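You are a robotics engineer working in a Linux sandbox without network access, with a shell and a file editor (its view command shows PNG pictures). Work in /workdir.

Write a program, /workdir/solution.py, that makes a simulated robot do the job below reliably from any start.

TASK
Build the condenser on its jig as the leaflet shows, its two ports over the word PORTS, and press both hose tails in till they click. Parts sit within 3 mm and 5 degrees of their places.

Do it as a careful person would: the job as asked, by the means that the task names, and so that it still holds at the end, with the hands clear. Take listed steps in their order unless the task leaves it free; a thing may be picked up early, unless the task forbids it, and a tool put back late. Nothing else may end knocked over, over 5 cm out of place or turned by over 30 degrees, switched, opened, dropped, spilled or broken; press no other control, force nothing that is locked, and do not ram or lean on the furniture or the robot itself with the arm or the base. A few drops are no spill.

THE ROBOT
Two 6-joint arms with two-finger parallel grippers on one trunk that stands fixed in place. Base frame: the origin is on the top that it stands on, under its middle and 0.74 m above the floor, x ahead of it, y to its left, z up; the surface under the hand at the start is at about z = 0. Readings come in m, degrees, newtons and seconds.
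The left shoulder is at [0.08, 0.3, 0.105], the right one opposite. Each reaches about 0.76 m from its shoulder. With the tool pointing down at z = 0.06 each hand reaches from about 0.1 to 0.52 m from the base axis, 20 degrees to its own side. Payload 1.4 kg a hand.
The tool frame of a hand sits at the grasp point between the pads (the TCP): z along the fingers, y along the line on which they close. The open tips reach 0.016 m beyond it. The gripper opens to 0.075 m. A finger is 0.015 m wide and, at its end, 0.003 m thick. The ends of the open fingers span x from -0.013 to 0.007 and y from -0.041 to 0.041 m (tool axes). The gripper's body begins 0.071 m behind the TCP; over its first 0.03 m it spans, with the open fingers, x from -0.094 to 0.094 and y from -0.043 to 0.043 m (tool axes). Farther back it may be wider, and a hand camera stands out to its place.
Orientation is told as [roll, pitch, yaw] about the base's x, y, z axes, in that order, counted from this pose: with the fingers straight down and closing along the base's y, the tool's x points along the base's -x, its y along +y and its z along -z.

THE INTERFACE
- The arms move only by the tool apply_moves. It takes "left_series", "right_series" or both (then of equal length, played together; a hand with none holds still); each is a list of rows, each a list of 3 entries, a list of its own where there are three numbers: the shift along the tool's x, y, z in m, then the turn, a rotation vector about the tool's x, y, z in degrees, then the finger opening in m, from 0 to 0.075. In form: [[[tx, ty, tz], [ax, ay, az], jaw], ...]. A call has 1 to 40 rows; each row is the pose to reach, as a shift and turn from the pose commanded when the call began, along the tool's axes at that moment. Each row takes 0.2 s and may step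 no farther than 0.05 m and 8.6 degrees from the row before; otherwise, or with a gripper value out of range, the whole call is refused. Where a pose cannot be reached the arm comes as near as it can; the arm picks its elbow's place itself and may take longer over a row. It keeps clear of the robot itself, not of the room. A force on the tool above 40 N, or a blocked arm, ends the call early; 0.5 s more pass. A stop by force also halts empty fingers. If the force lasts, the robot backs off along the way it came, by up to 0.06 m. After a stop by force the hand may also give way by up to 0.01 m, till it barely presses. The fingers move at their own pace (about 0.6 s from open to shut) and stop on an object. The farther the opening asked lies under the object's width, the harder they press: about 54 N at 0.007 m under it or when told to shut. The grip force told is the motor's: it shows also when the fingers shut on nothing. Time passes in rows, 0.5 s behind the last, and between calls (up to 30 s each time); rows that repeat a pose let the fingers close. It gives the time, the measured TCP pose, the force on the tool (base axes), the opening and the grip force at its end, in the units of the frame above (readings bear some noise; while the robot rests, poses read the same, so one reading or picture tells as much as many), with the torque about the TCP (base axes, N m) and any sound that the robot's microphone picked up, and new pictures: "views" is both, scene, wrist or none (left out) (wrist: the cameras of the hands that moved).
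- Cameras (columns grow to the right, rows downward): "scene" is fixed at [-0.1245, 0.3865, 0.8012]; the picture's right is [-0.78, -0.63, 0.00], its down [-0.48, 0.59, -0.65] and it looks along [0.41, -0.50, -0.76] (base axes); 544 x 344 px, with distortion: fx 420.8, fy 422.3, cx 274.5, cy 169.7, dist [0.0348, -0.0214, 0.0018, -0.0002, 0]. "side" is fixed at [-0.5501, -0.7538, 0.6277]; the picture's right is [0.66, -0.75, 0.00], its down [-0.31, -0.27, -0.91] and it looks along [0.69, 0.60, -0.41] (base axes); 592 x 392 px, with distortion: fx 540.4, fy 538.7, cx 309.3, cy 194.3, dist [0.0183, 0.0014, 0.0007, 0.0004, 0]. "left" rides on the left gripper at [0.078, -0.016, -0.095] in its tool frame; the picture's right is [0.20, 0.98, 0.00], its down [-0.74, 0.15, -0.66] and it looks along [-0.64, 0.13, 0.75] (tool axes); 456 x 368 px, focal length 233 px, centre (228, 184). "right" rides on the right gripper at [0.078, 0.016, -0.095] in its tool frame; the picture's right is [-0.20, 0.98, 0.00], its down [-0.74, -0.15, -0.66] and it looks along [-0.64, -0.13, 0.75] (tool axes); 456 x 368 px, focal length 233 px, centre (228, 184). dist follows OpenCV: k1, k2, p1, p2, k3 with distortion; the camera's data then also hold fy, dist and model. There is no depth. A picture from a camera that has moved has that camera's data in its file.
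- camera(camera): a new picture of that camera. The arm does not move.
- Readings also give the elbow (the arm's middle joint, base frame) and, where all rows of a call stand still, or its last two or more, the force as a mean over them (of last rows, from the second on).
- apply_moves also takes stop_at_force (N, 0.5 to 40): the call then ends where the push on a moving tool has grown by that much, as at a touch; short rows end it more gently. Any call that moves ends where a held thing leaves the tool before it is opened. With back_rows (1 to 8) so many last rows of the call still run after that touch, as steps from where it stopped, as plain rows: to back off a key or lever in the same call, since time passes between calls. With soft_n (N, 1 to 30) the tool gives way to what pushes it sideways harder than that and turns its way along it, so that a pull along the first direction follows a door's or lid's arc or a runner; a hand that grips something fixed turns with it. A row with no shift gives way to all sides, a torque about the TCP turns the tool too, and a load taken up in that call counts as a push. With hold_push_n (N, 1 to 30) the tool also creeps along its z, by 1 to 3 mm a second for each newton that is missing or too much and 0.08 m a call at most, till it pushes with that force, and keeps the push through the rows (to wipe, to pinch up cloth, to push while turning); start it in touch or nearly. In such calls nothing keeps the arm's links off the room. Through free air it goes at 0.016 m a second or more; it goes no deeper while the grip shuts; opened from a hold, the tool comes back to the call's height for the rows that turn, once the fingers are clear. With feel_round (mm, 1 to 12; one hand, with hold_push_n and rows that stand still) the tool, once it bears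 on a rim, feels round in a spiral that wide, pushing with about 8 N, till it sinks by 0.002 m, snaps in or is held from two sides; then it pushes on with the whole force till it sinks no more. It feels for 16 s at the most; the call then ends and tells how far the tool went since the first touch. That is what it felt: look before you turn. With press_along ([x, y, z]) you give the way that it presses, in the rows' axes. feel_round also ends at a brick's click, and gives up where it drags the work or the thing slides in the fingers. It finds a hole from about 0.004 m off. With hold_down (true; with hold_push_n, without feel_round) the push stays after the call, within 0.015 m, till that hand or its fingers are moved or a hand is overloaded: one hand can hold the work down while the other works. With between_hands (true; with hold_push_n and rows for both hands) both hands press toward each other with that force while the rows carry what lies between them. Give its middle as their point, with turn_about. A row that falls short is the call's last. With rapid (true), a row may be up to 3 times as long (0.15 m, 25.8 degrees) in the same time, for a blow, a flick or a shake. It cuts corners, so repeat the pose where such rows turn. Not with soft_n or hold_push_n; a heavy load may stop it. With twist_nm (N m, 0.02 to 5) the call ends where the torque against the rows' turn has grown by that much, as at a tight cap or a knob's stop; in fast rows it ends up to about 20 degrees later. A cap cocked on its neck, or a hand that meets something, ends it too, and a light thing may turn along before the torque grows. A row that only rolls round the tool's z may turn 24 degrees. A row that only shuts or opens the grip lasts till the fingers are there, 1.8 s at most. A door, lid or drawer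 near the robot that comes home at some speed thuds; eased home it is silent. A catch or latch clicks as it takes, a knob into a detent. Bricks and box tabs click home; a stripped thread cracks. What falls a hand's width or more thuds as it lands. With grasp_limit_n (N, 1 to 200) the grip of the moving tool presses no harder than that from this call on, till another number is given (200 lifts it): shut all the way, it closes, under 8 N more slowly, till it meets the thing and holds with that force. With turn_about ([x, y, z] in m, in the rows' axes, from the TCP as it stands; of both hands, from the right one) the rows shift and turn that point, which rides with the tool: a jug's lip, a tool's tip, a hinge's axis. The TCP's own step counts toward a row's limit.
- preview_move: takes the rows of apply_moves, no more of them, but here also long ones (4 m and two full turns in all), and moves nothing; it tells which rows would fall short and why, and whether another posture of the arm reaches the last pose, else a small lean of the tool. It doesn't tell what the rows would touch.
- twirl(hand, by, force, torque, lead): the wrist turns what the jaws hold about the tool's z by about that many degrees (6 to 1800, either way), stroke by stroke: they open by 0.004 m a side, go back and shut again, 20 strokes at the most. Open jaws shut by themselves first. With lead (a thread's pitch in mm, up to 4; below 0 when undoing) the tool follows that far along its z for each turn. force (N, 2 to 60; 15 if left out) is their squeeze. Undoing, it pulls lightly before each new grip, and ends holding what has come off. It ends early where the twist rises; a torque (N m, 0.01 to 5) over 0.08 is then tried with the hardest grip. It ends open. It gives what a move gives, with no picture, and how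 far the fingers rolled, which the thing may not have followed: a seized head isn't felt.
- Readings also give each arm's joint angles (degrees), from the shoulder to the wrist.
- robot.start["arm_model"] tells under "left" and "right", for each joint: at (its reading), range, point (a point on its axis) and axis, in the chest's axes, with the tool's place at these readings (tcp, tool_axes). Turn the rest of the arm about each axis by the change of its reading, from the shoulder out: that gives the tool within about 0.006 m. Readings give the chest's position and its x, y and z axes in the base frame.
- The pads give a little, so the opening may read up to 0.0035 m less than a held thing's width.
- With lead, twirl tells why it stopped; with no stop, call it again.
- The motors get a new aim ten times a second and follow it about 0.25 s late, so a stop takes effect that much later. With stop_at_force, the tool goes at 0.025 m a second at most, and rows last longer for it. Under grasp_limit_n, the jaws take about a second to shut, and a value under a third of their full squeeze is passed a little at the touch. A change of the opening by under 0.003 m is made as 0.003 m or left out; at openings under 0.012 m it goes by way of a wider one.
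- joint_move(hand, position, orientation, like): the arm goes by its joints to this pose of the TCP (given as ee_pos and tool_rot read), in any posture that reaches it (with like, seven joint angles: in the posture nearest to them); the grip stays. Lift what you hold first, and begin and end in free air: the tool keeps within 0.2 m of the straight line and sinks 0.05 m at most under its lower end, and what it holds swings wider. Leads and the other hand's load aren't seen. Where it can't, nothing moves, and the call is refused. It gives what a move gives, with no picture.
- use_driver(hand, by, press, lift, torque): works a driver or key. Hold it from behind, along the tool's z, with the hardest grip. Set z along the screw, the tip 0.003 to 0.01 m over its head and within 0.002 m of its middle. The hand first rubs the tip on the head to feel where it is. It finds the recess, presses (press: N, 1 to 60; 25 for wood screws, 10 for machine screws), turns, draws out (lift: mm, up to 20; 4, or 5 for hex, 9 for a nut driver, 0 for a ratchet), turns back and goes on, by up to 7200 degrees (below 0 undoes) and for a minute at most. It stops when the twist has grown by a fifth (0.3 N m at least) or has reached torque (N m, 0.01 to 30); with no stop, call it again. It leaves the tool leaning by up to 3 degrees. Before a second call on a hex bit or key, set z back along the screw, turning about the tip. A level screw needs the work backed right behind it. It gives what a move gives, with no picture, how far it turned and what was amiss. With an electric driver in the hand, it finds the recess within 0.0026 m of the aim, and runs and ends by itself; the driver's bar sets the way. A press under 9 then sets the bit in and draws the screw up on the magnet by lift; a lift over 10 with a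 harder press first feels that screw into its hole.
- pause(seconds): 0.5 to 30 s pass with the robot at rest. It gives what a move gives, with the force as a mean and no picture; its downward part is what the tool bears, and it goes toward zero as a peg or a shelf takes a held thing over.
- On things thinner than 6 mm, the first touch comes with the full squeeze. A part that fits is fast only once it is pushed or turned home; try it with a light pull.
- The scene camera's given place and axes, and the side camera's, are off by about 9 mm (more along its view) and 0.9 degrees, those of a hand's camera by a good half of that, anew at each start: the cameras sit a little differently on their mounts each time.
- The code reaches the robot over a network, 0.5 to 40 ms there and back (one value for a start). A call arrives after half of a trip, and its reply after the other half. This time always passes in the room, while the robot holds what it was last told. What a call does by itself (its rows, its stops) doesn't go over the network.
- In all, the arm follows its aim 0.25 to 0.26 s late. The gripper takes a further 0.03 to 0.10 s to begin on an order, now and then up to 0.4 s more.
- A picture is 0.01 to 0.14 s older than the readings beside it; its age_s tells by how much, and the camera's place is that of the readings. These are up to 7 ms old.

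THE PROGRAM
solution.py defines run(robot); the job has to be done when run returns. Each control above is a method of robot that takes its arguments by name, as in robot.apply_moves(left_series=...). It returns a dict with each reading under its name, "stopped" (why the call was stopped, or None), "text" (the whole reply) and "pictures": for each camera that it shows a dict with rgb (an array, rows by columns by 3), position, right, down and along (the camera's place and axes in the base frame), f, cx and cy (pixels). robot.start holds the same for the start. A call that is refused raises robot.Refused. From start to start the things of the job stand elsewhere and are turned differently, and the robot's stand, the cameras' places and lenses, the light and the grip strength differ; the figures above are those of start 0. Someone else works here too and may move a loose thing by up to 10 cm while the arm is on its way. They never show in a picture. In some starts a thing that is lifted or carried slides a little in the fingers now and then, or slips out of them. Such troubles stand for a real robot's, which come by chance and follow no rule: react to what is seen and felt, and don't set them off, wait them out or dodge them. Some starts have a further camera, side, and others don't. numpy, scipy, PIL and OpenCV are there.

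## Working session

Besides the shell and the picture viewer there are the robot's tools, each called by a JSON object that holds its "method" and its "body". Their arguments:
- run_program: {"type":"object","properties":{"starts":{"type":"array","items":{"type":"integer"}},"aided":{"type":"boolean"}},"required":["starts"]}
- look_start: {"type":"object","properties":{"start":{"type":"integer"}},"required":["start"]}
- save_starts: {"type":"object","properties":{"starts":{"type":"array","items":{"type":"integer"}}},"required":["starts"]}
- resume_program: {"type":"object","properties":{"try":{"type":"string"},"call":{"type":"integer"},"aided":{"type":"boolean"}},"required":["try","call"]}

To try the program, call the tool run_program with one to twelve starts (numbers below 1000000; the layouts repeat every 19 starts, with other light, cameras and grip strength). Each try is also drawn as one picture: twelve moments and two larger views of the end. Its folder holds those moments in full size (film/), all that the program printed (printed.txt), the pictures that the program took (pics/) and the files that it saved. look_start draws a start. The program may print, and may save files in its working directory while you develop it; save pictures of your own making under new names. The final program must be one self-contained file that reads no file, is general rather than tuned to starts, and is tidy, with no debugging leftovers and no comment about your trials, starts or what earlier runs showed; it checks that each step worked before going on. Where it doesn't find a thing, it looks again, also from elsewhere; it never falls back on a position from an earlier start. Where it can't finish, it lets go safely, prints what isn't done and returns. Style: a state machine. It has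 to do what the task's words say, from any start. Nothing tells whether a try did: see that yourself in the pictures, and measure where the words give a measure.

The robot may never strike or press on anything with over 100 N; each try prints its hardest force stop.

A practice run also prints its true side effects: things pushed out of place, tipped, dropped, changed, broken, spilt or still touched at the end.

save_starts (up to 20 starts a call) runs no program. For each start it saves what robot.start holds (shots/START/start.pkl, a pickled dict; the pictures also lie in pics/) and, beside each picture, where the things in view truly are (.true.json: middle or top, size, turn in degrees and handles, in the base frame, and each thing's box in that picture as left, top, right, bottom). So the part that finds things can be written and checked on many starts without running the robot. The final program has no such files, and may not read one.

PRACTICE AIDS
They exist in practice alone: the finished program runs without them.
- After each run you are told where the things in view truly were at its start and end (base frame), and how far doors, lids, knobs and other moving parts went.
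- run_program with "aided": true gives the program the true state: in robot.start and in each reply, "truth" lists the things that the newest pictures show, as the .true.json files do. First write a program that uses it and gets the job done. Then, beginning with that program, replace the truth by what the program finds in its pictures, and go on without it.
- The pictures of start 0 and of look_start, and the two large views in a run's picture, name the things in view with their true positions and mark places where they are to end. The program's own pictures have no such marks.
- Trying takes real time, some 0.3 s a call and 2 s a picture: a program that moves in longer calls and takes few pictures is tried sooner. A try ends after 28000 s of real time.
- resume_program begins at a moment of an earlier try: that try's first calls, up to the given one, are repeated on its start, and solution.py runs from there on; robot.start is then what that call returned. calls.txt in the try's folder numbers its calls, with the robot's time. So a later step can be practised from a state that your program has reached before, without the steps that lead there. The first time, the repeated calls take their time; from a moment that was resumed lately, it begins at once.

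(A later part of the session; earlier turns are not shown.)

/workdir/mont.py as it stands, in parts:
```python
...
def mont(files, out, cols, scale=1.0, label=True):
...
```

```bash
cd /workdir && cat src/p8*.py src/p4*.py
```

```text
# -------------------------------------------------------- grasps and seats

AZIMUTHS = np.arange(0, 360, 10) * DEG
# Steps of azimuth after which a part looks the same.
PERIODS = {"tube": 1, "collar": 9, "jacket": 36, "cone": 1, "tail": 1}
BACK = mm(0, 25, 50)      # how far the hand stands back on its way to or from a grasp
LIFT = mm(20, 45)
HOVER = 17 * MM           # over a seat's entry
HOME = 4.5 * MM           # a part that is seen less high over its seat is past all rims
RELEASE = 10 * MM         # how much wider than a part the fingers open in its seat


class Grasp:
    """The tool's poses round a part's axis, in the part's frame, and the part's width there."""

    def __init__(self, width, height, lean, depth=0.0, cost=0.0):
        self.width, self.cost = width * MM, cost
        self.opening = min(self.width + 24 * MM, OPEN)
        self.tools = pose(height * MM * EZ) @ spin(AZIMUTHS) @ lean @ pose(-depth * MM * EZ)


def leaning(width, height, tilt, depth=0.0, cost=0.0):
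    return Grasp(width, height, pointing(0, tilt * DEG), depth, cost)


def shallow(width, height, tilt, past, cost=0.0):
    """A grasp of a thin part that lies: the fingertips go only so far past its axis."""
    depth = 16 - (past - 4.5 * abs(np.cos(tilt * DEG))) / abs(np.sin(tilt * DEG))
    return leaning(width, height, tilt, depth, cost)


GRASPS = {
    "tube": [leaning(16, 110, tilt, cost=abs(tilt - 25) / 20) for tilt in (15, 25, 35, 45, 55)]
    + [leaning(16, 110, tilt, cost=1.5) for tilt in (-25, -45)]
    + [shallow(16, 108, tilt, 5, 3) for tilt in (58, 66, 78, 90, -48, -60, -75)]
    + [shallow(16, height, tilt, 5, 4) for height in (60, 95) for tilt in (75, 110, -60)],
    "collar": [leaning(58, height, tilt, cost=abs(tilt + 32) / 40)
               for height, tilt in ((23, -38), (22, -33), (20, -26), (20, 0), (20, 20), (20, 35))]
    + [leaning(58, 22, tilt, depth, 2) for tilt, depth in ((-45, 5), (-52, 5), (55, 0), (65, 0))]
    + [leaning(58, 15.5, 90, cost=3)],
    "jacket": [leaning(54, height, tilt, cost=abs(tilt - 40) / 30 + (height - 80) / 50)
               for height in (80, 94) for tilt in (20, 30, 40, 50, 60)]
    + [leaning(54, 53, tilt, cost=2) for tilt in (-50, -60, 68, 90)]
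    + [leaning(54, 99, tilt, cost=3) for tilt in (-45, -60, -75, 75, 90)],
    "cone": [leaning(24, 64, tilt, cost=abs(abs(tilt) - 30) / 30) for tilt in (10, 20, 30, 40, 50, -30, -45)]
    + [shallow(24, 59, tilt, 8, 2) for tilt in (-50, -65, -80, 60, 75, 85, 105)]
    + [leaning(54, 11, tilt, cost=3) for tilt in (90, 115, 145, -145)],
    "tail": [shallow(width, height, tilt, 6.5, (width < 20) * 1.0) for width, height in ((22, 7), (12, 25))
             for tilt in (-48, -55, -65, -78, -90, -105, -120, -128, 55, 65, 78, 90, 105, 120)]
    + [Grasp(47, 12, pointing(0, 90 * DEG, roll * DEG), 9.5, 2) for roll in (-90, 90)],
}


class Seat:
    """Where a part belongs.  It comes in along its own -z: it is clear of everything above
    the entry's height and may catch on a rim at each gate's.  Where the hand has no room,
    it is let go from one of the falls."""

    def __init__(self, name, kind, frame, entry, gates, falls=(0,), host=None):
        self.name, self.kind, self.plan, self.host = name, kind, frame, host
        self.entry, self.gates, self.falls = entry * MM, mm(*gates), mm(*falls)
        self.body = None      # the part, once it is in
        self.clicked = False

    @property
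    def frame(self):
        """A seat on the part of another seat, its host, moves with that part."""
        if self.host and self.host.body:
            return self.host.body.frame @ inverse(self.host.plan) @ self.plan
        return self.plan

    def above(self, heights):
        return self.frame @ pose(np.multiply.outer(heights, EZ))

    def height(self, frame):
        return (frame[:3, 3] - self.frame[:3, 3]) @ self.frame[:3, 2]

    def engages(self, frame):
        """Whether a part at this frame is on its way in."""
        local = inverse(self.frame) @ frame
        return np.hypot(*local[:2, 3]) < 8 * MM and local[2, 2] > 0.96 and local[2, 3] < self.entry + 2 * MM

    def holds(self, frame):
        """Whether a part at this frame is home.  A hose tail is so once it has clicked."""
        return self.engages(frame) and (self.clicked if self.host else self.height(frame) < HOME)

    def receive(self, body, like):
        """Notes that a part is home, turned like a frame."""
        body.host = self.host and self.host.body
        body.frame = self.nearest(like, 0.0)

    def nearest(self, frame, height):
        """The pose at a height over the seat that is turned most like a frame."""
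        local = self.frame[:3, :3].T @ frame[:3, :3]
        angle = np.arctan2(local[1, 0] - local[0, 1], local[0, 0] + local[1, 1])
        period = PERIODS[self.kind]
        return self.above(height) @ spin(angle - (period > 1) * wrap(angle, period * AZIMUTHS[1]))


def seats_on(jig):
    """The leaflet's steps, in their order."""
    def at(x, y, z):
        return jig.frame @ pose((x, y, z * MM))

    jacket = Seat("the jacket", "jacket", at(0, 0, 29), 113, [113, 14])
    return ([Seat("a tube", "tube", at(x, y, 22), 60, [60], range(0, 31, 6)) for x, y in PINS]
            + [Seat("the lower collar", "collar", at(0, 0, 12), 130, [116], range(0, 31, 6)), jacket]
            + [Seat(f"the {name} hose tail", "tail", jacket.plan @ port @ pose(47 * MM * EZ), 11.3, [11.3], host=jacket)
               for name, port in zip(("lower", "upper"), PORTS)]
            + [Seat("the upper collar", "collar", at(0, 0, 121), 21, [14, 8]),
               Seat("the cone", "cone", at(0, 0, 138), 14, [14])])


def strain(room, arm, tools, opening, ignore=()):
    """How tight each row of poses is for an arm, in reach and in room; infinite where it won't do."""
    q = arm.solve(tools)
    slack = arm.chain.slack(q).min(1)
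    able = slack > 2 * DEG
    cost = np.full(len(tools), np.inf)
    if able.any():
        found = room.clearances(arm, q[able].reshape(-1, 6), opening, ignore=ignore)
        found = found.reshape(able.sum(), tools.shape[1], -1).min(1)
        tight = np.exp((3 * MM - np.maximum(found, 0)) / (4 * MM)).sum(1) + np.exp((4 - slack[able] / DEG) / 4)
        cost[able] = np.where(found.min(1) > 2 * MM, tight, np.inf)
    return cost


def backed(tools, distances=BACK):
    return tools[..., None, :, :] @ pose(np.multiply.outer(-distances, EZ))


def lifted(tools):
    return pose(np.outer(LIFT, EZ)) @ tools[:, None]


def taking(room, arm, body, frame, grasp):
    """The cost of taking a body, as it stands in a frame, with a grasp from each azimuth."""
    tools = frame @ grasp.tools
    cost = np.full(len(tools), np.inf)
    able = carry(tools, arm.shape(grasp.opening)[1])[..., 2].min(1) > 2 * MM
    if able.any():
        cost[able] = strain(room, arm, backed(tools[able]), grasp.opening)
        able = np.isfinite(cost)
    if able.any():
        cost[able] += 0.3 * strain(room, arm, tools[able, None], grasp.width + 8 * MM)
        cost[able] += 0.3 * strain(room, arm, lifted(tools[able]), grasp.width, [body])
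    return cost


def placing(room, arm, seat, tools, width, ignore):
    """The cost of seating a part that is held in these ways, and from what height it is let go."""
    heights = np.linspace(seat.falls[-1], seat.entry + HOVER, 5)[1:]
    way_in = strain(room, arm, seat.above(heights) @ tools[:, None], width + RELEASE, ignore)
    costs = np.full((len(seat.falls), len(tools)), np.inf)
    able = np.isfinite(way_in)
    for k, fall in reversed(list(enumerate(seat.falls))):
        if able.any():
            lowest = seat.above(fall) @ tools[able, None]
            costs[k, able] = strain(room, arm, lowest, width + RELEASE, ignore) + fall / (15 * MM)
            able = np.isfinite(costs[k])
    return 0.5 * way_in + costs.min(0), seat.falls[::-1][costs[::-1].argmin(0)]


class Way:
    """An arm and a grasp that bring a body into a seat, or else only pick it up."""

    def __init__(self, cost, arm, body, flip, grasp, tool, seat, direct):
        self.cost, self.arm, self.body, self.flip, self.grasp, self.tool = cost, arm, body, flip, grasp, tool
        self.seat, self.direct = seat, direct
        self.fall, self.correction, self.tries = 0.0, np.eye(4), 0


def ways(room, bodies, seat, direct=True):
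    """The best way with each arm and grasp for each of these bodies, the easiest first."""
    found, period = [], PERIODS[seat.kind]
    flips = [np.eye(4)] + [FLIPS[seat.kind]] if seat.kind in FLIPS else [np.eye(4)]
    for arm, grasp in itertools.product(room.arms, GRASPS[seat.kind]):
        places = placing(room, arm, seat, grasp.tools, grasp.width, bodies)[0] if direct else 0 * AZIMUTHS
        places = np.resize(places.reshape(-1, period).min(0), len(AZIMUTHS))
        for body, flip in itertools.product(bodies, flips) if np.isfinite(places).any() else ():
            costs = grasp.cost + taking(room, arm, body, body.frame @ flip, grasp) + places
            found.append(Way(costs.min(), arm, body, flip, grasp, grasp.tools[costs.argmin()], seat, direct))
    return sorted((way for way in found if way.cost < np.inf), key=lambda way: way.cost)


def resting_places(room, arm, slope, fall):
    """Some free places on the table for the part that an arm holds, easy ones first.

    It is to rest there at a slope, and be let go from a fall."""
    chance, own, count = room.chance, arm.load.at(np.eye(4)), 6000
    rolls = chance.choice(ROLLS[own.kind], count) * DEG
    frames = spin(chance.uniform(0, 2 * np.pi, count)) @ spin(slope * DEG, EY) @ spin(rolls)
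    frames[:, :2, 3] = chance.uniform((0.1, -0.45), (0.44, 0.4), (count, 2))
    frames[:, 2, 3] = -(frames[:, 2, :3] @ own.skin().T).min(1)
    tools = shifted(frames, fall * EZ) @ inverse(arm.load.frame)
    able = np.flatnonzero((arm.chain.slack(arm.solve(tools)) > 5 * DEG) & (np.abs(tools[:, 2, 1]) < 0.3))[:600]
    if len(able):
        able = able[gaps(room.pole + room.feet + room.things, carry(frames[able], own.skin())).min(1) > 30 * MM][:150]
    costs = strain(room, arm, np.concatenate([backed(tools[able]), lifted(tools[able])], 1), arm.width + RELEASE)
    order = np.argsort(costs + 0.5 * chance.uniform(size=len(costs)))
    return [own.at(frames[able[k]]) for k in order[:20] if costs[k] < np.inf]


def lookouts(room, arm, points, mate, blockers, liking):
    """Joint angles from which an arm's camera sees some points well, the best first.

    The other arm will stand at the q's in mate; liking rates the lines of sight."""
    middle = points.mean(0)
    q, eyes = vantages(arm, middle, (0.14, 0.19, 0.25, 0.32))
    q, eyes = np.r_[q, [arm.q]], np.r_[eyes, [arm.tool @ arm.mount]]
    sight = middle - eyes[:, :3, 3]
    local = carry(inverse(eyes), points)
    x, y = np.moveaxis(local[..., :2] / np.maximum(local[..., 2:], 1 * MM), -1, 0)
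    framed = (np.abs(x) < 0.85) & (np.abs(y) < 0.68) & (y < 1.6 * np.abs(x) - 0.2)
    cost = (np.linalg.norm(sight, axis=1) / 0.15 - liking(unit(sight)) + 6 * (1 - framed.mean(1))
            + np.maximum(q[:, 2] - 135 * DEG, 0) * 3 + 0.5 * travel(q, arm.q))
    cost[-1] -= 0.3
    found = []
    for batch in np.array_split(np.argsort(cost), len(cost) // 60 + 1):
        while found and found[0][0] < cost[batch[0]]:
            yield q[heapq.heappop(found)[1]]
        for k, clear in zip(batch, room.clearances(arm, q[batch], 0.0, mate=mate)):
            if clear.min() > MARGIN - 5 * MM:
                rays = points - eyes[k, :3, 3]
                reach = np.min([body.hit(eyes[k, :3, 3], unit(rays)) for body in blockers], axis=0)
                hidden = np.mean(reach < np.linalg.norm(rays, axis=1) - 2 * MM)
                tight = 0.4 * np.exp(2 - clear.min() / (10 * MM)) + 3 * max(CRUISE - clear[0], 0)
                heapq.heappush(found, (cost[k] + 4 * hidden + tight, k))
    yield from (q[k] for _, k in sorted(found))

# -------------------------------------------------------- room and routes

LEVERS = np.array([0.45, 0.45, 0.4, 0.25, 0.2, 0.13])     # m that the hand goes per rad
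PARK = np.array([0, -3, 83, 70, 90, 0]) * DEG
MARGIN = 0.025
CRUISE, HIGH_CRUISE = 0.11, 0.16      # the second while it is not known where things stand
WALLS = Body("walls", [Block.box((0.72, 2), (-2, 2), (-1, 2)), Block.box((-2, 2), (0.53, 2), (-1, 2))])
OWN_MARGIN = 0.014      # what the robot itself keeps between a hand and a foot
FOOT = [Lathe(mm((0, 0), (55, 0), (55, 120), (0, 120))), Block.box(mm(-38, 38), mm(-103, 103), mm(0, 8))]


def travel(a, b):
    return np.linalg.norm((a - b) * LEVERS, axis=-1)


def post(x, y, radius, height):
    return Body("post", [Lathe([(0, 0), (radius, 0), (radius, height), (0, height)])],
                pose((x, y, 0)))


def gaps(bodies, points):
    """For each cloud of points, its distance from each body; rough where that is large."""
    found = np.stack([body.gap(points[:, ::23]).min(1) for body in bodies], 1)
    for k, body in enumerate(bodies):
        near = found[:, k] < 0.07
        if near.any():
            found[near, k] = body.gap(points[near]).min(1)
    return found


def apart(points, centres, radii):
    """Distance of each point from the nearest sphere."""
    squares = (np.sum(points ** 2, -1)[..., None, :] + np.sum(centres ** 2, -1)[..., None]
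               - 2 * centres @ np.swapaxes(points, -1, -2))
    return (np.sqrt(np.maximum(squares, 0)) - radii[:, None]).min(-2)


class Room:
    """What stands about, and ways for the arms between it."""

    def __init__(self, arms):
        self.arms, self.things = arms, []
        self.pole = [post(-0.02, 0, 0.065, 0.05), post(-0.02, 0, 0.035, 0.9)]
        self.cruise = CRUISE      # on their way, the hands stay above this height
        self.chance = np.random.default_rng(0)

    @property
    def feet(self):
        return [Body("foot", FOOT, arm.base @ pose(arm.chain.points[0] * (1, 1, 0))) for arm in self.arms]

    def clearances(self, arm, q, opening, load=None, ignore=(), mate=None):
        """For each q, how far an arm with its hand and load is from the table (first)
        and from each other thing.  The other arm counts where its q is given."""
        cloud = arm.cloud(q, opening, load)
        centres, radii = arm.balls(q)
        bodies = [WALLS] + self.pole + [thing for thing in self.things if thing not in ignore]
        found = [cloud[..., 2], (centres[..., 2] - radii)[:, 1:], arm.chain.outreach(q)[:, None] - 0.02,
                 apart(cloud[:, ::3], centres[:, :5], radii[:5]) + 0.008,
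                 apart(centres[:, 9:], centres[:, :5], radii[:5]) - radii[9:] + 0.008]
        if mate is not None:
            other = arm.other
            its_cloud = other.cloud(mate, other.width, other.load).reshape(-1, 3)
            its_centres, its_radii = other.balls(np.atleast_2d(mate))
            its_balls = its_centres.reshape(-1, 3), np.tile(its_radii, len(its_centres))
            near = [apart(cloud[:, ::3], *its_balls), apart(centres, *its_balls) - radii,
                    apart(its_cloud[::3], centres, radii),
                    cKDTree(its_cloud).query(cloud[:, ::2], distance_upper_bound=0.08)[0]]
            found.append(np.concatenate(near, 1) - 0.015)
        by_arm = [(body.gap(centres) - radii)[:, 1:].min(1) for body in bodies]
        return np.c_[np.stack([gap.min(1) for gap in found], 1), gaps(self.feet, cloud) - OWN_MARGIN,
                     np.minimum(gaps(bodies, cloud), np.transpose(by_arm))]

    def withdraw(self, arm, rise=0.0):
        """Draws a hand straight out of a tight place, by the way that leaves most room.

        rise is what height counts for, beside room."""
        tool, lengths = arm.tool, np.arange(0, 0.16, 0.008)
        directions = np.r_[BALL[BALL[:, 2] >= 0], tool[:3, :3].T, -tool[:3, :3].T]
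        tools = pose(directions[:, None] * lengths[:, None]) @ tool
        q = arm.solve(tools)
        able = np.logical_and.accumulate(arm.chain.slack(q) > 1 * DEG, axis=1)
        able[:, 0] = True
        found = self.clearances(arm, q[able], max(arm.jaw, arm.width), arm.load, mate=arm.other.q)
        room, squeeze = np.zeros(able.shape), np.full(able.shape, np.inf)
        room[able] = np.minimum(found.min(1), MARGIN) + rise * np.minimum(found[:, 0], self.cruise)
        squeeze[able] = np.maximum(np.minimum(found[0], 8 * MM) - found, 0).max(1)
        score = room - 3 * np.maximum.accumulate(squeeze, axis=1) - 0.04 * lengths
        best = np.unravel_index(score.argmax(), score.shape)
        note("  withdraw", directions[best[0]], lengths[best[1]] / MM, room[best] / MM)
        if best[1]:
            arm.glide(tools[best])

    def go(self, arm, goal):
        """Takes an arm to some joint angles; where no way is found, it looks for a tighter one."""
        if travel(arm.q, goal) < 0.01:
            return
        for care in (1, 0.7, 0.5):
            route = Lane(self, arm, goal, care).route()
            if route is not None:
                note("  route", care, len(route))
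                for q in route:
                    arm.sweep(q)
                return
        raise NoWay(f"the {arm.side} arm has no free way")


class Lane:
    """Where an arm may go on its way to a goal.  Near the way's ends it may be as tight as they are."""

    def __init__(self, room, arm, goal, care):
        self.room, self.arm, self.care, self.ends = room, arm, care, np.array([arm.q, goal])
        self.at_ends = self.clearances(self.ends)

    def clearances(self, q):
        arm = self.arm
        found = self.room.clearances(arm, q, max(arm.jaw, arm.width), arm.load, mate=arm.other.q)
        return np.c_[found, found[:, 0] - self.room.cruise + MARGIN]

    def free(self, q):
        eased = self.at_ends - 2 * MM / self.care + 0.15 * self.care ** 2 * travel(q[:, None], self.ends)[..., None]
        return np.all(self.clearances(q) >= np.minimum(eased.min(1), self.care * MARGIN), axis=1)

    def advance(self, starts, goals):
        """How far (0 to 1) the arm gets from each start straight toward its goal."""
        steps = 0.012 / np.maximum(travel(starts, goals), 1e-6)
        done, going = np.zeros(len(starts)), np.arange(len(starts))
        while len(going):
            shares = np.minimum(done[going, None] + np.outer(steps[going], np.arange(1, 40 // len(going) + 3)), 1)
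            q = starts[going, None] + shares[..., None] * (goals - starts)[going, None]
            free = np.logical_and.accumulate(self.free(q.reshape(-1, 6)).reshape(shares.shape), axis=1)
            done[going] = np.maximum(done[going], (shares * free).max(1))
            going = going[free[:, -1] & (shares[:, -1] < 1)]
        return done

    def aims(self, nodes):
        """Joint angles to try: straight out of a way's end at first, then at random."""
        arm, chance = self.arm, self.room.chance
        if len(nodes) == 1:
            tool, steps = arm.base @ arm.chain.tool(arm.bent(nodes[0])), np.outer(mm(30, 60, 100, 150), EZ)
            aims = np.r_[arm.solve(pose(steps) @ tool), arm.solve(tool @ pose(-steps)), [PARK]]
        else:
            aims = np.zeros((0, 6))
        between = self.ends[0] + chance.uniform(size=(8, 1)) * (self.ends[1] - self.ends[0])
        between[:, 1] -= chance.uniform(0, 0.6, len(between))
        near = np.r_[between, nodes[chance.integers(len(nodes), size=14)], [PARK, PARK]]
        aims = np.r_[aims, near + chance.normal(size=near.shape) * chance.uniform(0.1, 0.45, (len(near), 1))]
        return aims[arm.chain.slack(aims) > 3 * DEG]

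    def route(self):
        """Joint angles to go through, from two trees that grow toward each other; or None."""
        if self.advance(self.ends[:1], self.ends[1:])[0] == 1:
            return self.ends[1:]
        trees = [[end[None]] for end in self.ends]      # each branch is a way from its root

        def grow(tree, aims):
            tips = np.array([branch[-1] for branch in tree])
            nearest = travel(aims[:, None], tips).argmin(1)
            shares = self.advance(tips[nearest], aims)
            reached = tips[nearest] + shares[:, None] * (aims - tips[nearest])
            branches = [np.r_[tree[k], [q]] for k, q in zip(nearest, reached)]
            tree += [branch for branch in branches if travel(*branch[-2:]) > 0.02]
            return branches, shares

        for side in (0, 1) * 8:
            branches = grow(trees[side], self.aims(np.array([branch[-1] for branch in trees[side]])))[0]
            if branches:
                mates, shares = grow(trees[1 - side], np.array([branch[-1] for branch in branches]))
                ways = [np.r_[a, b[-2::-1]][::1 - 2 * side]
                        for a, b, share in zip(branches, mates, shares) if share == 1]
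                if ways:
                    return self.shortened(min(ways, key=lambda way: travel(way[1:], way[:-1]).sum()))

    def shortened(self, way):
        legs = [np.linspace(a, b, int(travel(a, b) / 0.1) + 2)[1:] for a, b in zip(way, way[1:])]
        way, route = np.concatenate([way[:1]] + legs), []
        while len(way) > 1:
            reached = self.advance(np.tile(way[0], (len(way) - 1, 1)), way[1:]) == 1
            way = way[1 + np.flatnonzero(reached).max(initial=0):]
            route.append(way[0])
        return route


def vantages(arm, point, distances):
    """Joint angles from which a hand's camera has a point in the open part of its picture."""
    grid = np.meshgrid(np.arange(-180, 180, 15) * DEG, np.arange(5, 90, 10) * DEG,
                       np.arange(-100, 101, 25) * DEG, distances, [-0.45, 0, 0.45])
    azimuth, tilt, roll, distance, aside = (values.ravel() for values in grid)
    sight = pointing(azimuth, tilt, roll + 90 * DEG)
    eye = sight @ spin(-aside, EY) @ spin(-0.4 + 0.3 * np.abs(aside), EX)
    eye[:, :3, 3] = point - distance[:, None] * sight[:, :3, 2]
    q = arm.solve(eye @ inverse(arm.mount))
    good = arm.chain.slack(q) > 3 * DEG
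    return q[good], eye[good]
```

```bash
cd /workdir && ls runs/034_start43/ runs/034_start43/fit | tr '\n' ' ' | cut -c1-3000; echo; sed -n '560,582p' runs/034_start43/calls.txt | cut -c1-200; cat t25.py mont.py | head -70
```

```text
runs/034_start43/: calls.pkl calls.txt film film.png fit log.txt pics printed.txt solution.py st  runs/034_start43/fit: 0087_001.jpg 0087_001.pkl 0087_002.jpg 0087_002.pkl 0087_003.jpg 0087_003.pkl 0087_004.jpg 0087_004.pkl 0087_005.jpg 0087_005.pkl 0087_006.jpg 0087_006.pkl 0087_007.jpg 0087_007.pkl 0087_008.jpg 0087_008.pkl 0093_009.jpg 0093_009.pkl 0093_010.jpg 0093_010.pkl 0093_011.jpg 0093_011.pkl 0093_012.jpg 0093_012.pkl 0093_013.jpg 0093_013.pkl 0093_014.jpg 0093_014.pkl 0093_015.jpg 0093_015.pkl 0093_016.jpg 0093_016.pkl 0099_017.jpg 0099_017.pkl 0099_018.jpg 0099_018.pkl 0099_019.jpg 0099_019.pkl 0099_020.jpg 0099_020.pkl 0099_021.jpg 0099_021.pkl 0099_022.jpg 0099_022.pkl 0099_023.jpg 0099_023.pkl 0099_024.jpg 0099_024.pkl 0113_025.jpg 0113_025.pkl 0113_026.jpg 0113_026.pkl 0140_027.jpg 0140_027.pkl 0140_028.jpg 0140_028.pkl 0140_029.jpg 0140_029.pkl 0140_030.jpg 0140_030.pkl 0140_031.jpg 0140_031.pkl 0140_032.jpg 0140_032.pkl 0140_033.jpg 0140_033.pkl 0140_034.jpg 0140_034.pkl 0145_035.jpg 0145_035.pkl 0145_036.jpg 0145_036.pkl 0145_037.jpg 0145_037.pkl 0145_038.jpg 0145_038.pkl 0145_039.jpg 0145_039.pkl 0145_040.jpg 0145_040.pkl 0145_041.jpg 0145_041.pkl 0145_042.jpg 0145_042.pkl 0148_043.jpg 0148_043.pkl 0148_044.jpg 0148_044.pkl 0148_045.jpg 0148_045.pkl 0148_046.jpg 0148_046.pkl 0148_047.jpg 0148_047.pkl 0148_048.jpg 0148_048.pkl 0148_049.jpg 0148_049.pkl 0148_050.jpg 0148_050.pkl 0151_051.jpg 0151_051.pkl 0151_052.jpg 0151_052.pkl 0151_053.jpg 0151_053.pkl 0151_054.jpg 0151_054.pkl 0151_055.jpg 0151_055.pkl 0151_056.jpg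 0151_056.pkl 0151_057.jpg 0151_057.pkl 0151_058.jpg 0151_058.pkl 0155_059.jpg 0155_059.pkl 0155_060.jpg 0155_060.pkl 0155_061.jpg 0155_061.pkl 0155_062.jpg 0155_062.pkl 0155_063.jpg 0155_063.pkl 0155_064.jpg 0155_064.pkl 0155_065.jpg 0155_065.pkl 0155_066.jpg 0155_066.pkl 0159_067.jpg 0159_067.pkl 0159_068.jpg 0159_068.pkl 0159_069.jpg 0159_069.pkl 0159_070.jpg 0159_070.pkl 0159_071.jpg 0159_071.pkl 0159_072.jpg 0159_072.pkl 0159_073.jpg 0159_073.pkl 0159_074.jpg 0159_074.pkl 0163_075.jpg 0163_075.pkl 0163_076.jpg 0163_076.pkl 0163_077.jpg 0163_077.pkl 0163_078.jpg 0163_078.pkl 0163_079.jpg 0163_079.pkl 0163_080.jpg 0163_080.pkl 0163_081.jpg 0163_081.pkl 0163_082.jpg 0163_082.pkl 0172_083.jpg 0172_083.pkl 0172_084.jpg 0172_084.pkl 0172_085.jpg 0172_085.pkl 0172_086.jpg 0172_086.pkl 0172_087.jpg 0172_087.pkl 0172_088.jpg 0172_088.pkl 0172_089.jpg 0172_089.pkl 0172_090.jpg 0172_090.pkl 0179_091.jpg 0179_091.pkl 0203_092.jpg 0203_092.pkl 0203_093.jpg 0203_093.pkl 0203_094.jpg 0203_094.pkl 0203_095.jpg 0203_095.pkl 0203_096.jpg 0203_096.pkl 0203_097.jpg 0203_097.pkl 0203_098.jpg 0203_098.pkl 0203_099.jpg 0203_099.pkl 0207_100.jpg 0207_100.pkl 0207_101.jpg 0207_101.pkl 0207_102.jpg 0207_102.pkl 0207_103.jpg 0207_103.pkl 0207_104.jpg 0207_104.pkl 0207_105.jpg 0207_105.pkl 0207_106.jpg 0207_106.pkl 0207_107.jpg 0207_107.pkl 0211_108.jpg 0211_108.pkl 0211_109.jpg 0211_109.pkl 0211_110.jpg 0211_110.pkl 0211_111.jpg 0211_11

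560 1143.1 s apply_moves
561 1143.8 s apply_moves
562 1144.5 s apply_moves
563 1150.0 s apply_moves
564 1152.1 s apply_moves
565 1153.7 s apply_moves
566 1155.0 s apply_moves
567 1156.4 s apply_moves
568 1157.7 s apply_moves
569 1159.0 s apply_moves
570 1160.4 s apply_moves
571 1161.7 s apply_moves
572 1164.5 s apply_moves
573 1165.2 s apply_moves
574 1166.0 s apply_moves
575 1168.6 s apply_moves
576 1169.3 s apply_moves
577 1170.1 s apply_moves
578 1172.7 s apply_moves
579 1175.0 s apply_moves
580 1176.1 s apply_moves
581 1176.9 s apply_moves
582 1179.3 s apply_moves
from devkit import *
# zoom of a fit: t25.py fitfile [body index] [size]
fit,a=load(sys.argv[1]); k=int(sys.argv[2]) if len(sys.argv)>2 else 0; pad=float(sys.argv[3]) if len(sys.argv)>3 else 2
fit.run(*a); b=fit.bodies[k]
cv2.imwrite('v/a.png',np.vstack([np.hstack([crop(v,b,B,600,pad) for v in fit.views]) for B in ([],fit.bodies)]))
import sys, cv2, numpy as np
def mont(files, out, cols, scale=1.0, label=True):
    ims=[]
    for f in files:
        im=cv2.imread(f) if isinstance(f,str) else f
        if scale!=1: im=cv2.resize(im,None,fx=scale,fy=scale,interpolation=cv2.INTER_CUBIC if scale>1 else cv2.INTER_AREA)
        if label and isinstance(f,str): cv2.putText(im,f[-26:],(3,14),0,0.45,(0,255,255),1)
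        ims.append(im)
    h=max(i.shape[0] for i in ims); w=max(i.shape[1] for i in ims)
    rows=(len(ims)+cols-1)//cols
    M=np.zeros((rows*h,cols*w,3),np.uint8)
    for k,i in enumerate(ims):
        M[k//cols*h:k//cols*h+i.shape[0],k%cols*w:k%cols*w+i.shape[1]]=i
    cv2.imwrite(out,M)
if __name__=='__main__':
    mont(sys.argv[4:],sys.argv[1],int(sys.argv[2]),float(sys.argv[3]))
```

```bash
cd /workdir && ls runs/034_start43/pics | awk -F_ '$1>=555 && $1<=582' | grep png | tr '\n' ' '; python3 - <<'E'
import glob,mont,os
fs=[f for f in sorted(glob.glob('runs/034_start43/pics/*.png')) if 559<=int(os.path.basename(f).split('_')[0])<=581]
print(fs)
mont.mont(fs[-8:],'v/a.png',4,0.9)
E
```

```text
557_right.png 559_right.png 562_right.png 565_right.png 570_right.png 580_left.png 582_left.png ['runs/034_start43/pics/559_right.png', 'runs/034_start43/pics/562_right.png', 'runs/034_start43/pics/565_right.png', 'runs/034_start43/pics/570_right.png', 'runs/034_start43/pics/580_left.png']
```

View /workdir/v/a.png

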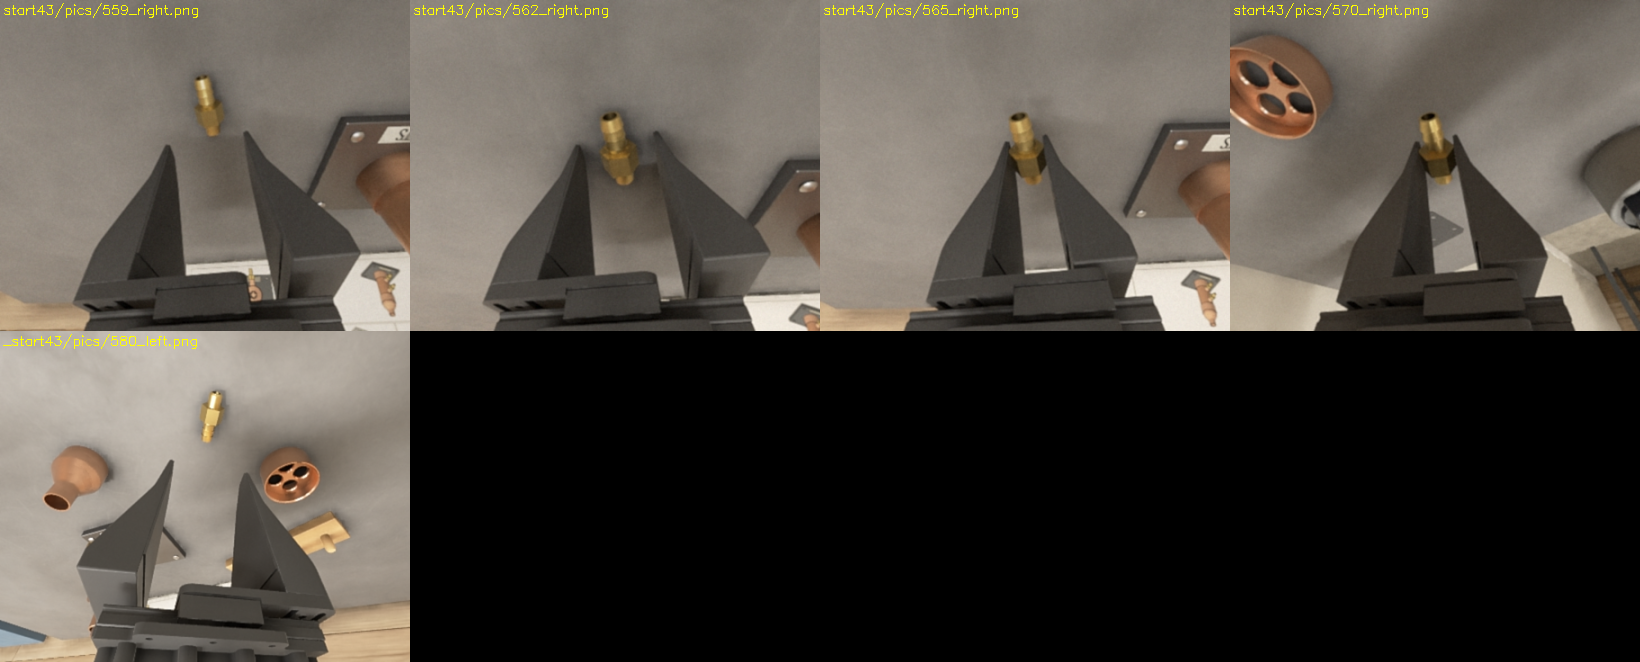

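```bash
cd /workdir && ls runs/034_start43/fit | grep jpg | awk -F_ '$1+0>=555 && $1+0<=582' | tr '\n' ' '; cat devkit.py | head -120
```

```text
0557_429.jpg 0557_430.jpg 0557_431.jpg 0557_432.jpg 0557_433.jpg 0557_434.jpg 0557_435.jpg 0557_436.jpg 0562_437.jpg 0562_438.jpg 0562_439.jpg 0562_440.jpg 0562_441.jpg 0562_442.jpg 0562_443.jpg 0562_444.jpg 0574_445.jpg 0574_446.jpg 0577_447.jpg 0577_448.jpg 0581_449.jpg """dev only: pickling of job state, drawing"""
import sys,pickle,time,types,io
sys.path.insert(0,'/workdir')
from core import *
import core
np.set_printoptions(precision=2,suppress=True,linewidth=200)
class Rob:
    def __init__(s,robot): s._r=robot; s.start=robot.start; s.Refused=robot.Refused; s.n=0; s.log=[]
    def __getattr__(s,name):
        f=getattr(s._r,name)
        def call(**kw):
            o=f(**kw); s.n+=1
            s.log.append((name,kw,{k:v for k,v in o.items() if k!='pictures'})); return o
        return call
class _P(pickle.Pickler):
    def persistent_id(s,o): return 'robot' if isinstance(o,Rob) or type(o).__name__=='NoRob' else None
class NoRob: pass
def save(obj,f):
    with open(f,'wb') as h: _P(h).dump(obj)
def load(f,robot=None):
    class U(pickle.Unpickler):
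        def persistent_load(s,p): return robot or NoRob()
    return U(open(f,'rb')).load()
def _vstate(s): return {k:v for k,v in s.__dict__.items() if k not in ('hidden','colours','warmth','slopes','maps','features')}
core.View.__getstate__=_vstate
def _astate(s): return {**s.__dict__,'shapes':{},'reply':{k:v for k,v in s.reply.items() if k!='pictures'}}
core.Arm.__getstate__=_astate
import json,glob
def truth_things(st):
    th={}
    for f in glob.glob(f'/workdir/shots/{st%19}/pics/*.true.json'):
        for t in json.load(open(f))['things']: th[(t['name'],tuple(t['centre']))]=t
    return list(th.values())
def truth_bodies(st):
    out=[]
    for t in truth_things(st):
        c=np.array(t['centre']); y=t['yaw']*DEG; n=t['name']; f=pose([c[0],c[1],0])@spin(y)
        if n=='vapour tube': out.append(part('tube',shifted(f,0.016*EZ)))
        if n=='drilled collar': out.append(part('collar',f))
        if n=='copper cone': out.append(part('cone',f))
        if n=='peg board': out.append(part('board',f))
        if n=='leaflet': out.append(part('leaflet',f@spin(90*DEG)))
        if n=='water jacket': out.append(part('jacket',f@spin(-90*DEG)@pose([-0.01,0,0])))
        if n=='brass hose tail': out.append(part('tail',f@LYING))
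    return out
def draw(v,bodies,scale=3,box=None):
    im=cv2.resize(v.rgb[...,::-1],None,fx=scale,fy=scale,interpolation=cv2.INTER_CUBIC)
    for b in bodies:
        e=carry(inverse(b.frame),v.eye[:3,3])
        L=[l for s in b.solids for l in s.outline(e,1.5*MM)]
        if not L: continue
        P=carry(b.frame,np.concatenate([l[0] for l in L])); d=P-v.eye[:3,3]; r=np.linalg.norm(d,axis=1)
        px,z=v.project(P[b.hit(v.eye[:3,3],d/r[:,None])>r-0.0015])
        for p in px[z>0.02]: cv2.circle(im,tuple(((p+0.5)*scale-0.5).round().astype(int)),1 if scale>2 else 0,(0,255,0),-1)
    return im
def crop(v,b,bodies,size=400,pad=1.15):
    c,r=ball_round(b.skin()); px,z=v.project(c); h=max(int(r/z*v.focal*pad),8); s=size/(2*h)
    M=np.array([[s,0,size/2-s*px[0]],[0,s,size/2-s*px[1]]])
    im=cv2.warpAffine(v.rgb[...,::-1],M,(size,size),flags=cv2.INTER_CUBIC)
    for b in bodies:
        e=carry(inverse(b.frame),v.eye[:3,3])
        L=[l for so in b.solids for l in so.outline(e,1.5*MM)]
        P=carry(b.frame,np.concatenate([l[0] for l in L])); d=P-v.eye[:3,3]; r=np.linalg.norm(d,axis=1)
        p,z=v.project(P[b.hit(v.eye[:3,3],d/r[:,None])>r-0.0015])
        for u in (p@M[:,:2].T+M[:,2])[z>0.02].round().astype(int):
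            if 0<=u[0]<size and 0<=u[1]<size: im[u[1],u[0]]=(0,255,0)
    return im
import os,traceback
from mont import mont
def fmt(w):
    if isinstance(w,np.ndarray): return '['+' '.join(fmt(x) for x in w)+']'
    if isinstance(w,(list,tuple)): return '('+' '.join(fmt(x) for x in w)+')'
    if isinstance(w,(float,np.floating)): return ('%.4f'%w if 0<abs(w)<0.005 and False else '%.2f'%w).rstrip('0').rstrip('.') if abs(w)>=0.005 else '0'
    return str(w)
def drive(robot,resume=None,until=None,pics=True,patch=None,maxsteps=400):
    """runs the state machine, logging to log.txt, pickling at each state"""
    robot=Rob(robot); log=open('log.txt','w',buffering=1); os.makedirs('st',exist_ok=True); os.makedirs('fit',exist_ok=True)
    core.note=lambda *w: print(*[fmt(x) for x in w],file=log)
    orun=core.Fit.run; cnt=[0]
    def frun(s,*a,**k):
        if pics and len(s.views)==2: save((s,a),'fit/%04d_%03d.pkl'%(robot.n,cnt[0]+1))
        r=orun(s,*a,**k)
        if pics and len(s.views)==2:
            cnt[0]+=1; cv2.imwrite('fit/%04d_%03d.jpg'%(robot.n,cnt[0]),np.hstack([draw(v,s.bodies,2) for v in s.views]),[1,90])
        return r
    core.Fit.run=frun
    odrive=core.Arm.drive
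    def adrive(s,*a,**k):
        r=odrive(s,*a,**k)
        if not r: core.note('!! drive',robot.n,s.reply['stopped'],s.reply['text'][:250].replace('\n',' '))
        return r
    core.Arm.drive=adrive
    if resume:
        job,name,n=load('/workdir/runs/'+resume,robot); robot.n=n
        for a in job.arms: a.clicked=False; a.read(robot.start)
        job.__dict__={'setbacks':Counter(),'inspections':0,'straight':False,'surveys':1,**job.__dict__}
        if job.way: job.way.__dict__={'tries':0,**job.way.__dict__}
        for b in job.room.things: b.solids=MODELS[b.kind]
        if job.seats:
            new=seats_on(job.jig)
            for o,w in zip(job.seats,new):
                w.body=o.body; w.clicked=getattr(o,'clicked',False)
                if job.way and job.way.seat is o: job.way.seat=w
            job.seats=new
        state=getattr(job,name)
    else: job=Job(robot); state=job.wake
    if patch: state=patch(job) or state
    t=time.time()
    for _ in range(maxsteps):
        if not state or (until and until(job,state.__name__)): break
        core.note('>',state.__name__,robot.n,int(time.time()-t))
        save((job,state.__name__,robot.n),'st/%04d_%s.pkl'%(robot.n,state.__name__))
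        try: state=job.step(state) if hasattr(job,'step') else state()
        except Exception: core.note(traceback.format_exc()[-900:]); break
    if state: save((job,state.__name__,robot.n),'st/%04d_end.pkl'%robot.n)
    pickle.dump(robot.log,open('calls.pkl','wb'))
    print('calls',robot.n,'seated',len(job.seated),'wall',int(time.time()-t))
    return job,robot

def inject(job,seats,seed=0,tilt=50):
```

```bash
cd /workdir && python3 mont.py v/a.png 1 0.6 runs/034_start43/fit/0562_444.jpg runs/034_start43/fit/0574_446.jpg runs/034_start43/fit/0577_448.jpg
```

```text
(no output)
```

View /workdir/v/a.png

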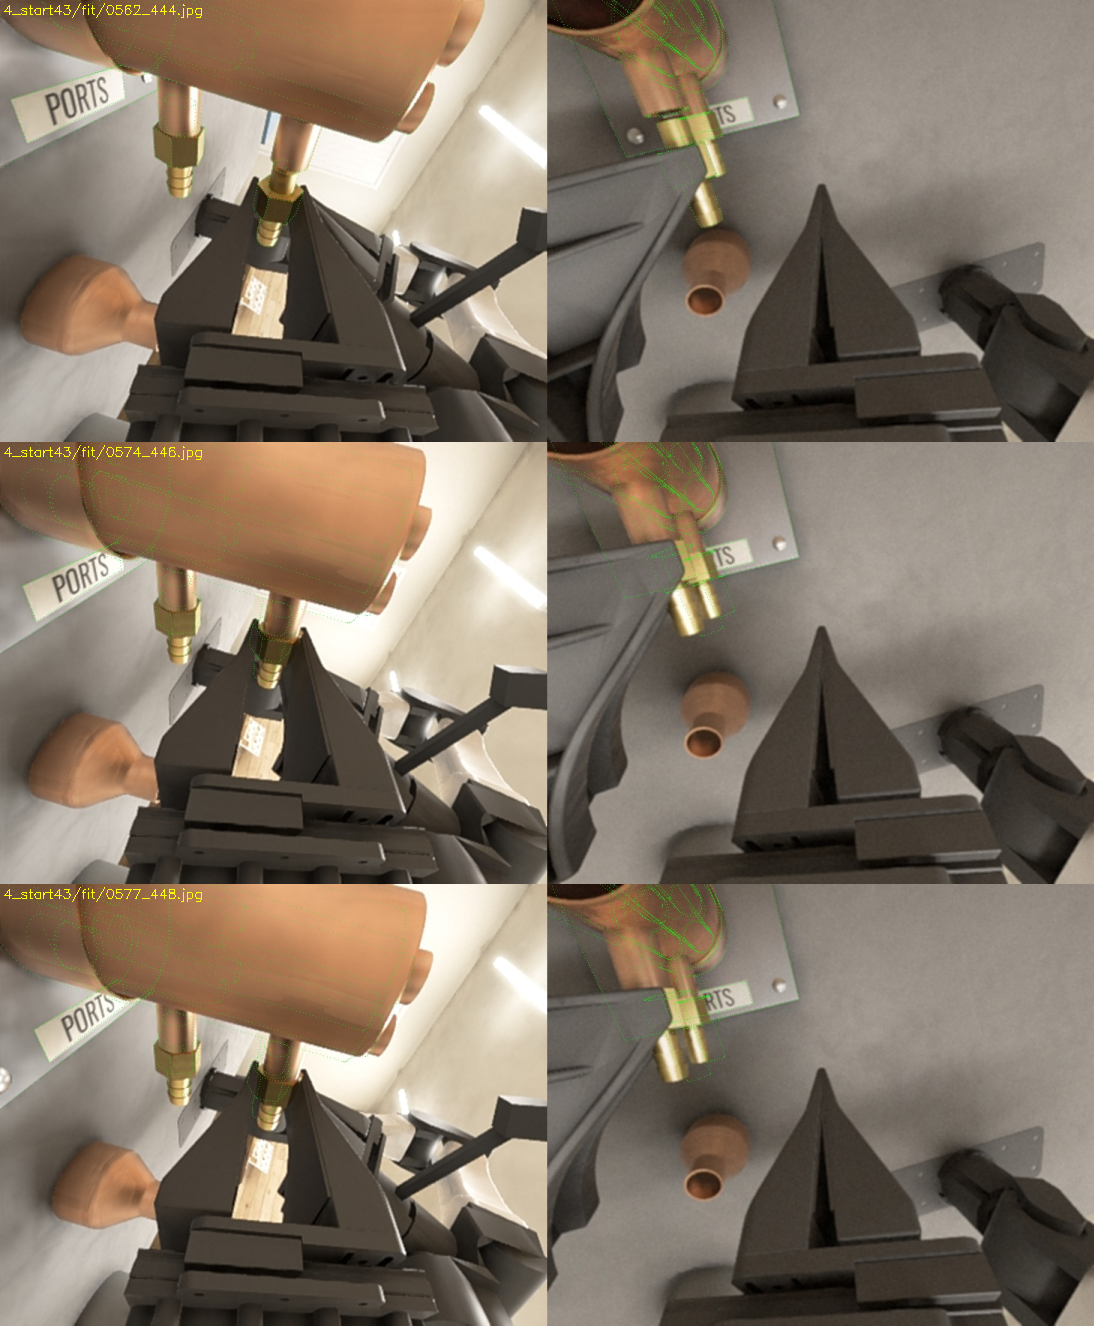

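```bash
cd /workdir && grep -n "" runs/034_start43/log.txt | cut -c1-200 | grep -v -E " route |  grip |  held " | sed -n '/^629:/,$p' | head -90; cat runs/034_start43/printed.txt | tail -5
```

```text
629:  miss [0.96 0.7 12.55 1.01 -0.13 0.13]
630:  stir 1 0.98 -> [-1.27 -1.75 3.25 -0.38 0.72 0.23] [1.1 0.7 1.4]
631:  stir -1 1 -> [-2.02 -0.61 3.17 -0.5 0.84 0.03] [0.5 1.8 0.9]
634:  miss [-1.55 0.03 4.47 0.04 1.63 0.51]
635:  stir -1 1 -> [-1.72 -0.01 4.64 -0.09 0.9 0.15] [-0.2 3.1 1.9]
636:** trouble: the upper collar does not go down
637:> recover 753 2352
639:> bring 756 2374
641:  place 1.4
644:> insert 760 2384
645:  fall 0
649:  miss [3.95 -2.55 28.59 -0.23 -2.74 0.79]
650:    settle 0 6.48
651:    settle 2 4.19
652:    settle 3 4.73
655:  miss [-3.08 1.81 40.6 0.56 2.68 -0.62]
656:    settle 0 6.33
659:  miss [-1.04 1.21 28.76 0.08 -0.07 0.16]
662:  miss [-0.36 0.33 29.94 0.02 0.44 0.39]
663:  stir 19 1 -> [0.15 1.61 28.08 -0.03 0.66 0.02] [0 1.7 2.6]
664:  stir 19 1 -> [0.22 1.92 28.08 -0.16 0.78 0.24] [-0.1 2.7 2.6]
665:    settle 0 9.65
666:    settle 1 9.24
667:    settle 2 9
668:** trouble: the right hand is held back
669:> recover 784 2460
671:> put_down 785 2469
673:  put down [0.32 -0.24 0] [0 0 1] 1.58 0
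676:    settle 0 6.37
677:  withdraw [0 0 1] 48 25
678:> survey 796 2511
706:> study 853 2629
707:standing leaflet (0.4 0.03)
708:standing board (0.56)
709:pegs (0 0 0 0)
710:standing cone (0.52 0.1)
711:standing collar (0.39 0.36 0.34)
712:found ((board 0.65) (cone 0.58) (collar 0.41))
713:> choose 853 2646
714:the upper collar left (20 35) 4.6 True
715:> reach 853 2646
718:  seen [0.37 318] [-1.5 4.56 -0.43 -0.12 -0.31 -0.27]
720:  seen [0.37 313] [2.06 -2.55 -2.13 0.21 0.02 2.62]
721:  seen [0.48 243] [2.21 -0.07 1 0.43 -0.01 0.05]
722:> take 868 2691
723:  width 56.8
724:** trouble: the left arm cannot reach
725:> recover 869 2694
726:> bring 869 2694
728:  place 1.4
731:  place 1.1
734:> insert 877 2733
735:  fall 0
739:  miss [-0.37 -1.95 38.14 1.34 1.83 0.63]
742:  miss [-1.47 2.11 32.09 0.45 0.63 0.16]
743:    settle 2 6.17
746:  miss [0.25 -2.11 27.33 -0.73 -0.41 0.19]
749:  miss [-1.13 -1.12 28.57 -0.04 -0.11 0.23]
752:  miss [-0.69 -0.17 28.44 0.04 0.26 0.09]
753:  stir 19 1 -> [-1.01 0.33 28.01 0.67 0.7 0.2] [0.3 -1 2.2]
755:    settle 0 8.55
756:    settle 1 7.64
757:    settle 2 7.13
758:** trouble: the left hand is held back
759:> recover 908 2823
761:> put_down 909 2829
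763:  put down [0.25 -0.25 0] [0 0 1] 1.59 0
766:    settle 0 9.22
767:    settle 1 6.68
768:    settle 2 6.78
769:  withdraw [-0.44 0.54 0.72] 72 25
770:> survey 921 2866
795:> study 976 2969
796:standing leaflet (0.41)
797:standing board (0.56)
798:pegs (0 0 0 0)
799:standing cone (0.53 0.09)
800:standing collar (0.37 0.33 0.33)
801:found ((board 0.64) (cone 0.59) (collar 0.39))
802:> choose 976 2984
803:the upper collar right (20 -26) 2.7 True
804:> reach 976 2986
806:  seen [0.38 368] [-1.12 3.32 7.06 -0.04 0.03 0.17]
808:  seen [0.37 453] [0.63 -0.02 0.44 -0.05 0.01 0.04]
809:    settle 0 4.04
810:  seen [0.35 561] [0.65 -1.15 -3.65 -0.37 0.82 -0.19]
811:> take 988 3006
812:  width 57.1
813:> bring 990 3009
815:  place 1
calls 1329 seated 8 wall 4076
```

```bash
cd /workdir && ls runs/034_start43/film; python3 - <<'E'
import cv2
im=cv2.imread('runs/034_start43/film.png'); print(im.shape)
E
```

```text
00_0s.png
01_75s.png
02_128s.png
03_288s.png
04_553s.png
05_768s.png
06_1052s.png
07_1305s.png
08_1793s.png
09_2452s.png
10_2721s.png
11_3062s.png
(1000, 1280, 3)
```

```bash
cd /workdir && ls runs/034_start43/fit | grep jpg | awk -F_ '$1+0>=712 && $1+0<=784 {print $1}' | uniq | tr '\n' ' '; python3 - <<'E'
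import glob,mont,os,itertools
fs=sorted(glob.glob('runs/034_start43/fit/*.jpg'))
g={}
for f in fs: g[int(os.path.basename(f)[:4])]=f
ks=[k for k in g if 712<=k<=784]
sel=[ks[1],ks[6],ks[10],ks[11],ks[12],ks[-1]]
print(sel)
mont.mont([g[k] for k in sel],'v/a.png',2,0.45)
E
```

```text
0715 0720 0724 0727 0732 0737 0740 0744 0748 0752 0763 0769 0775 0779 [720, 740, 763, 769, 775, 779]
```

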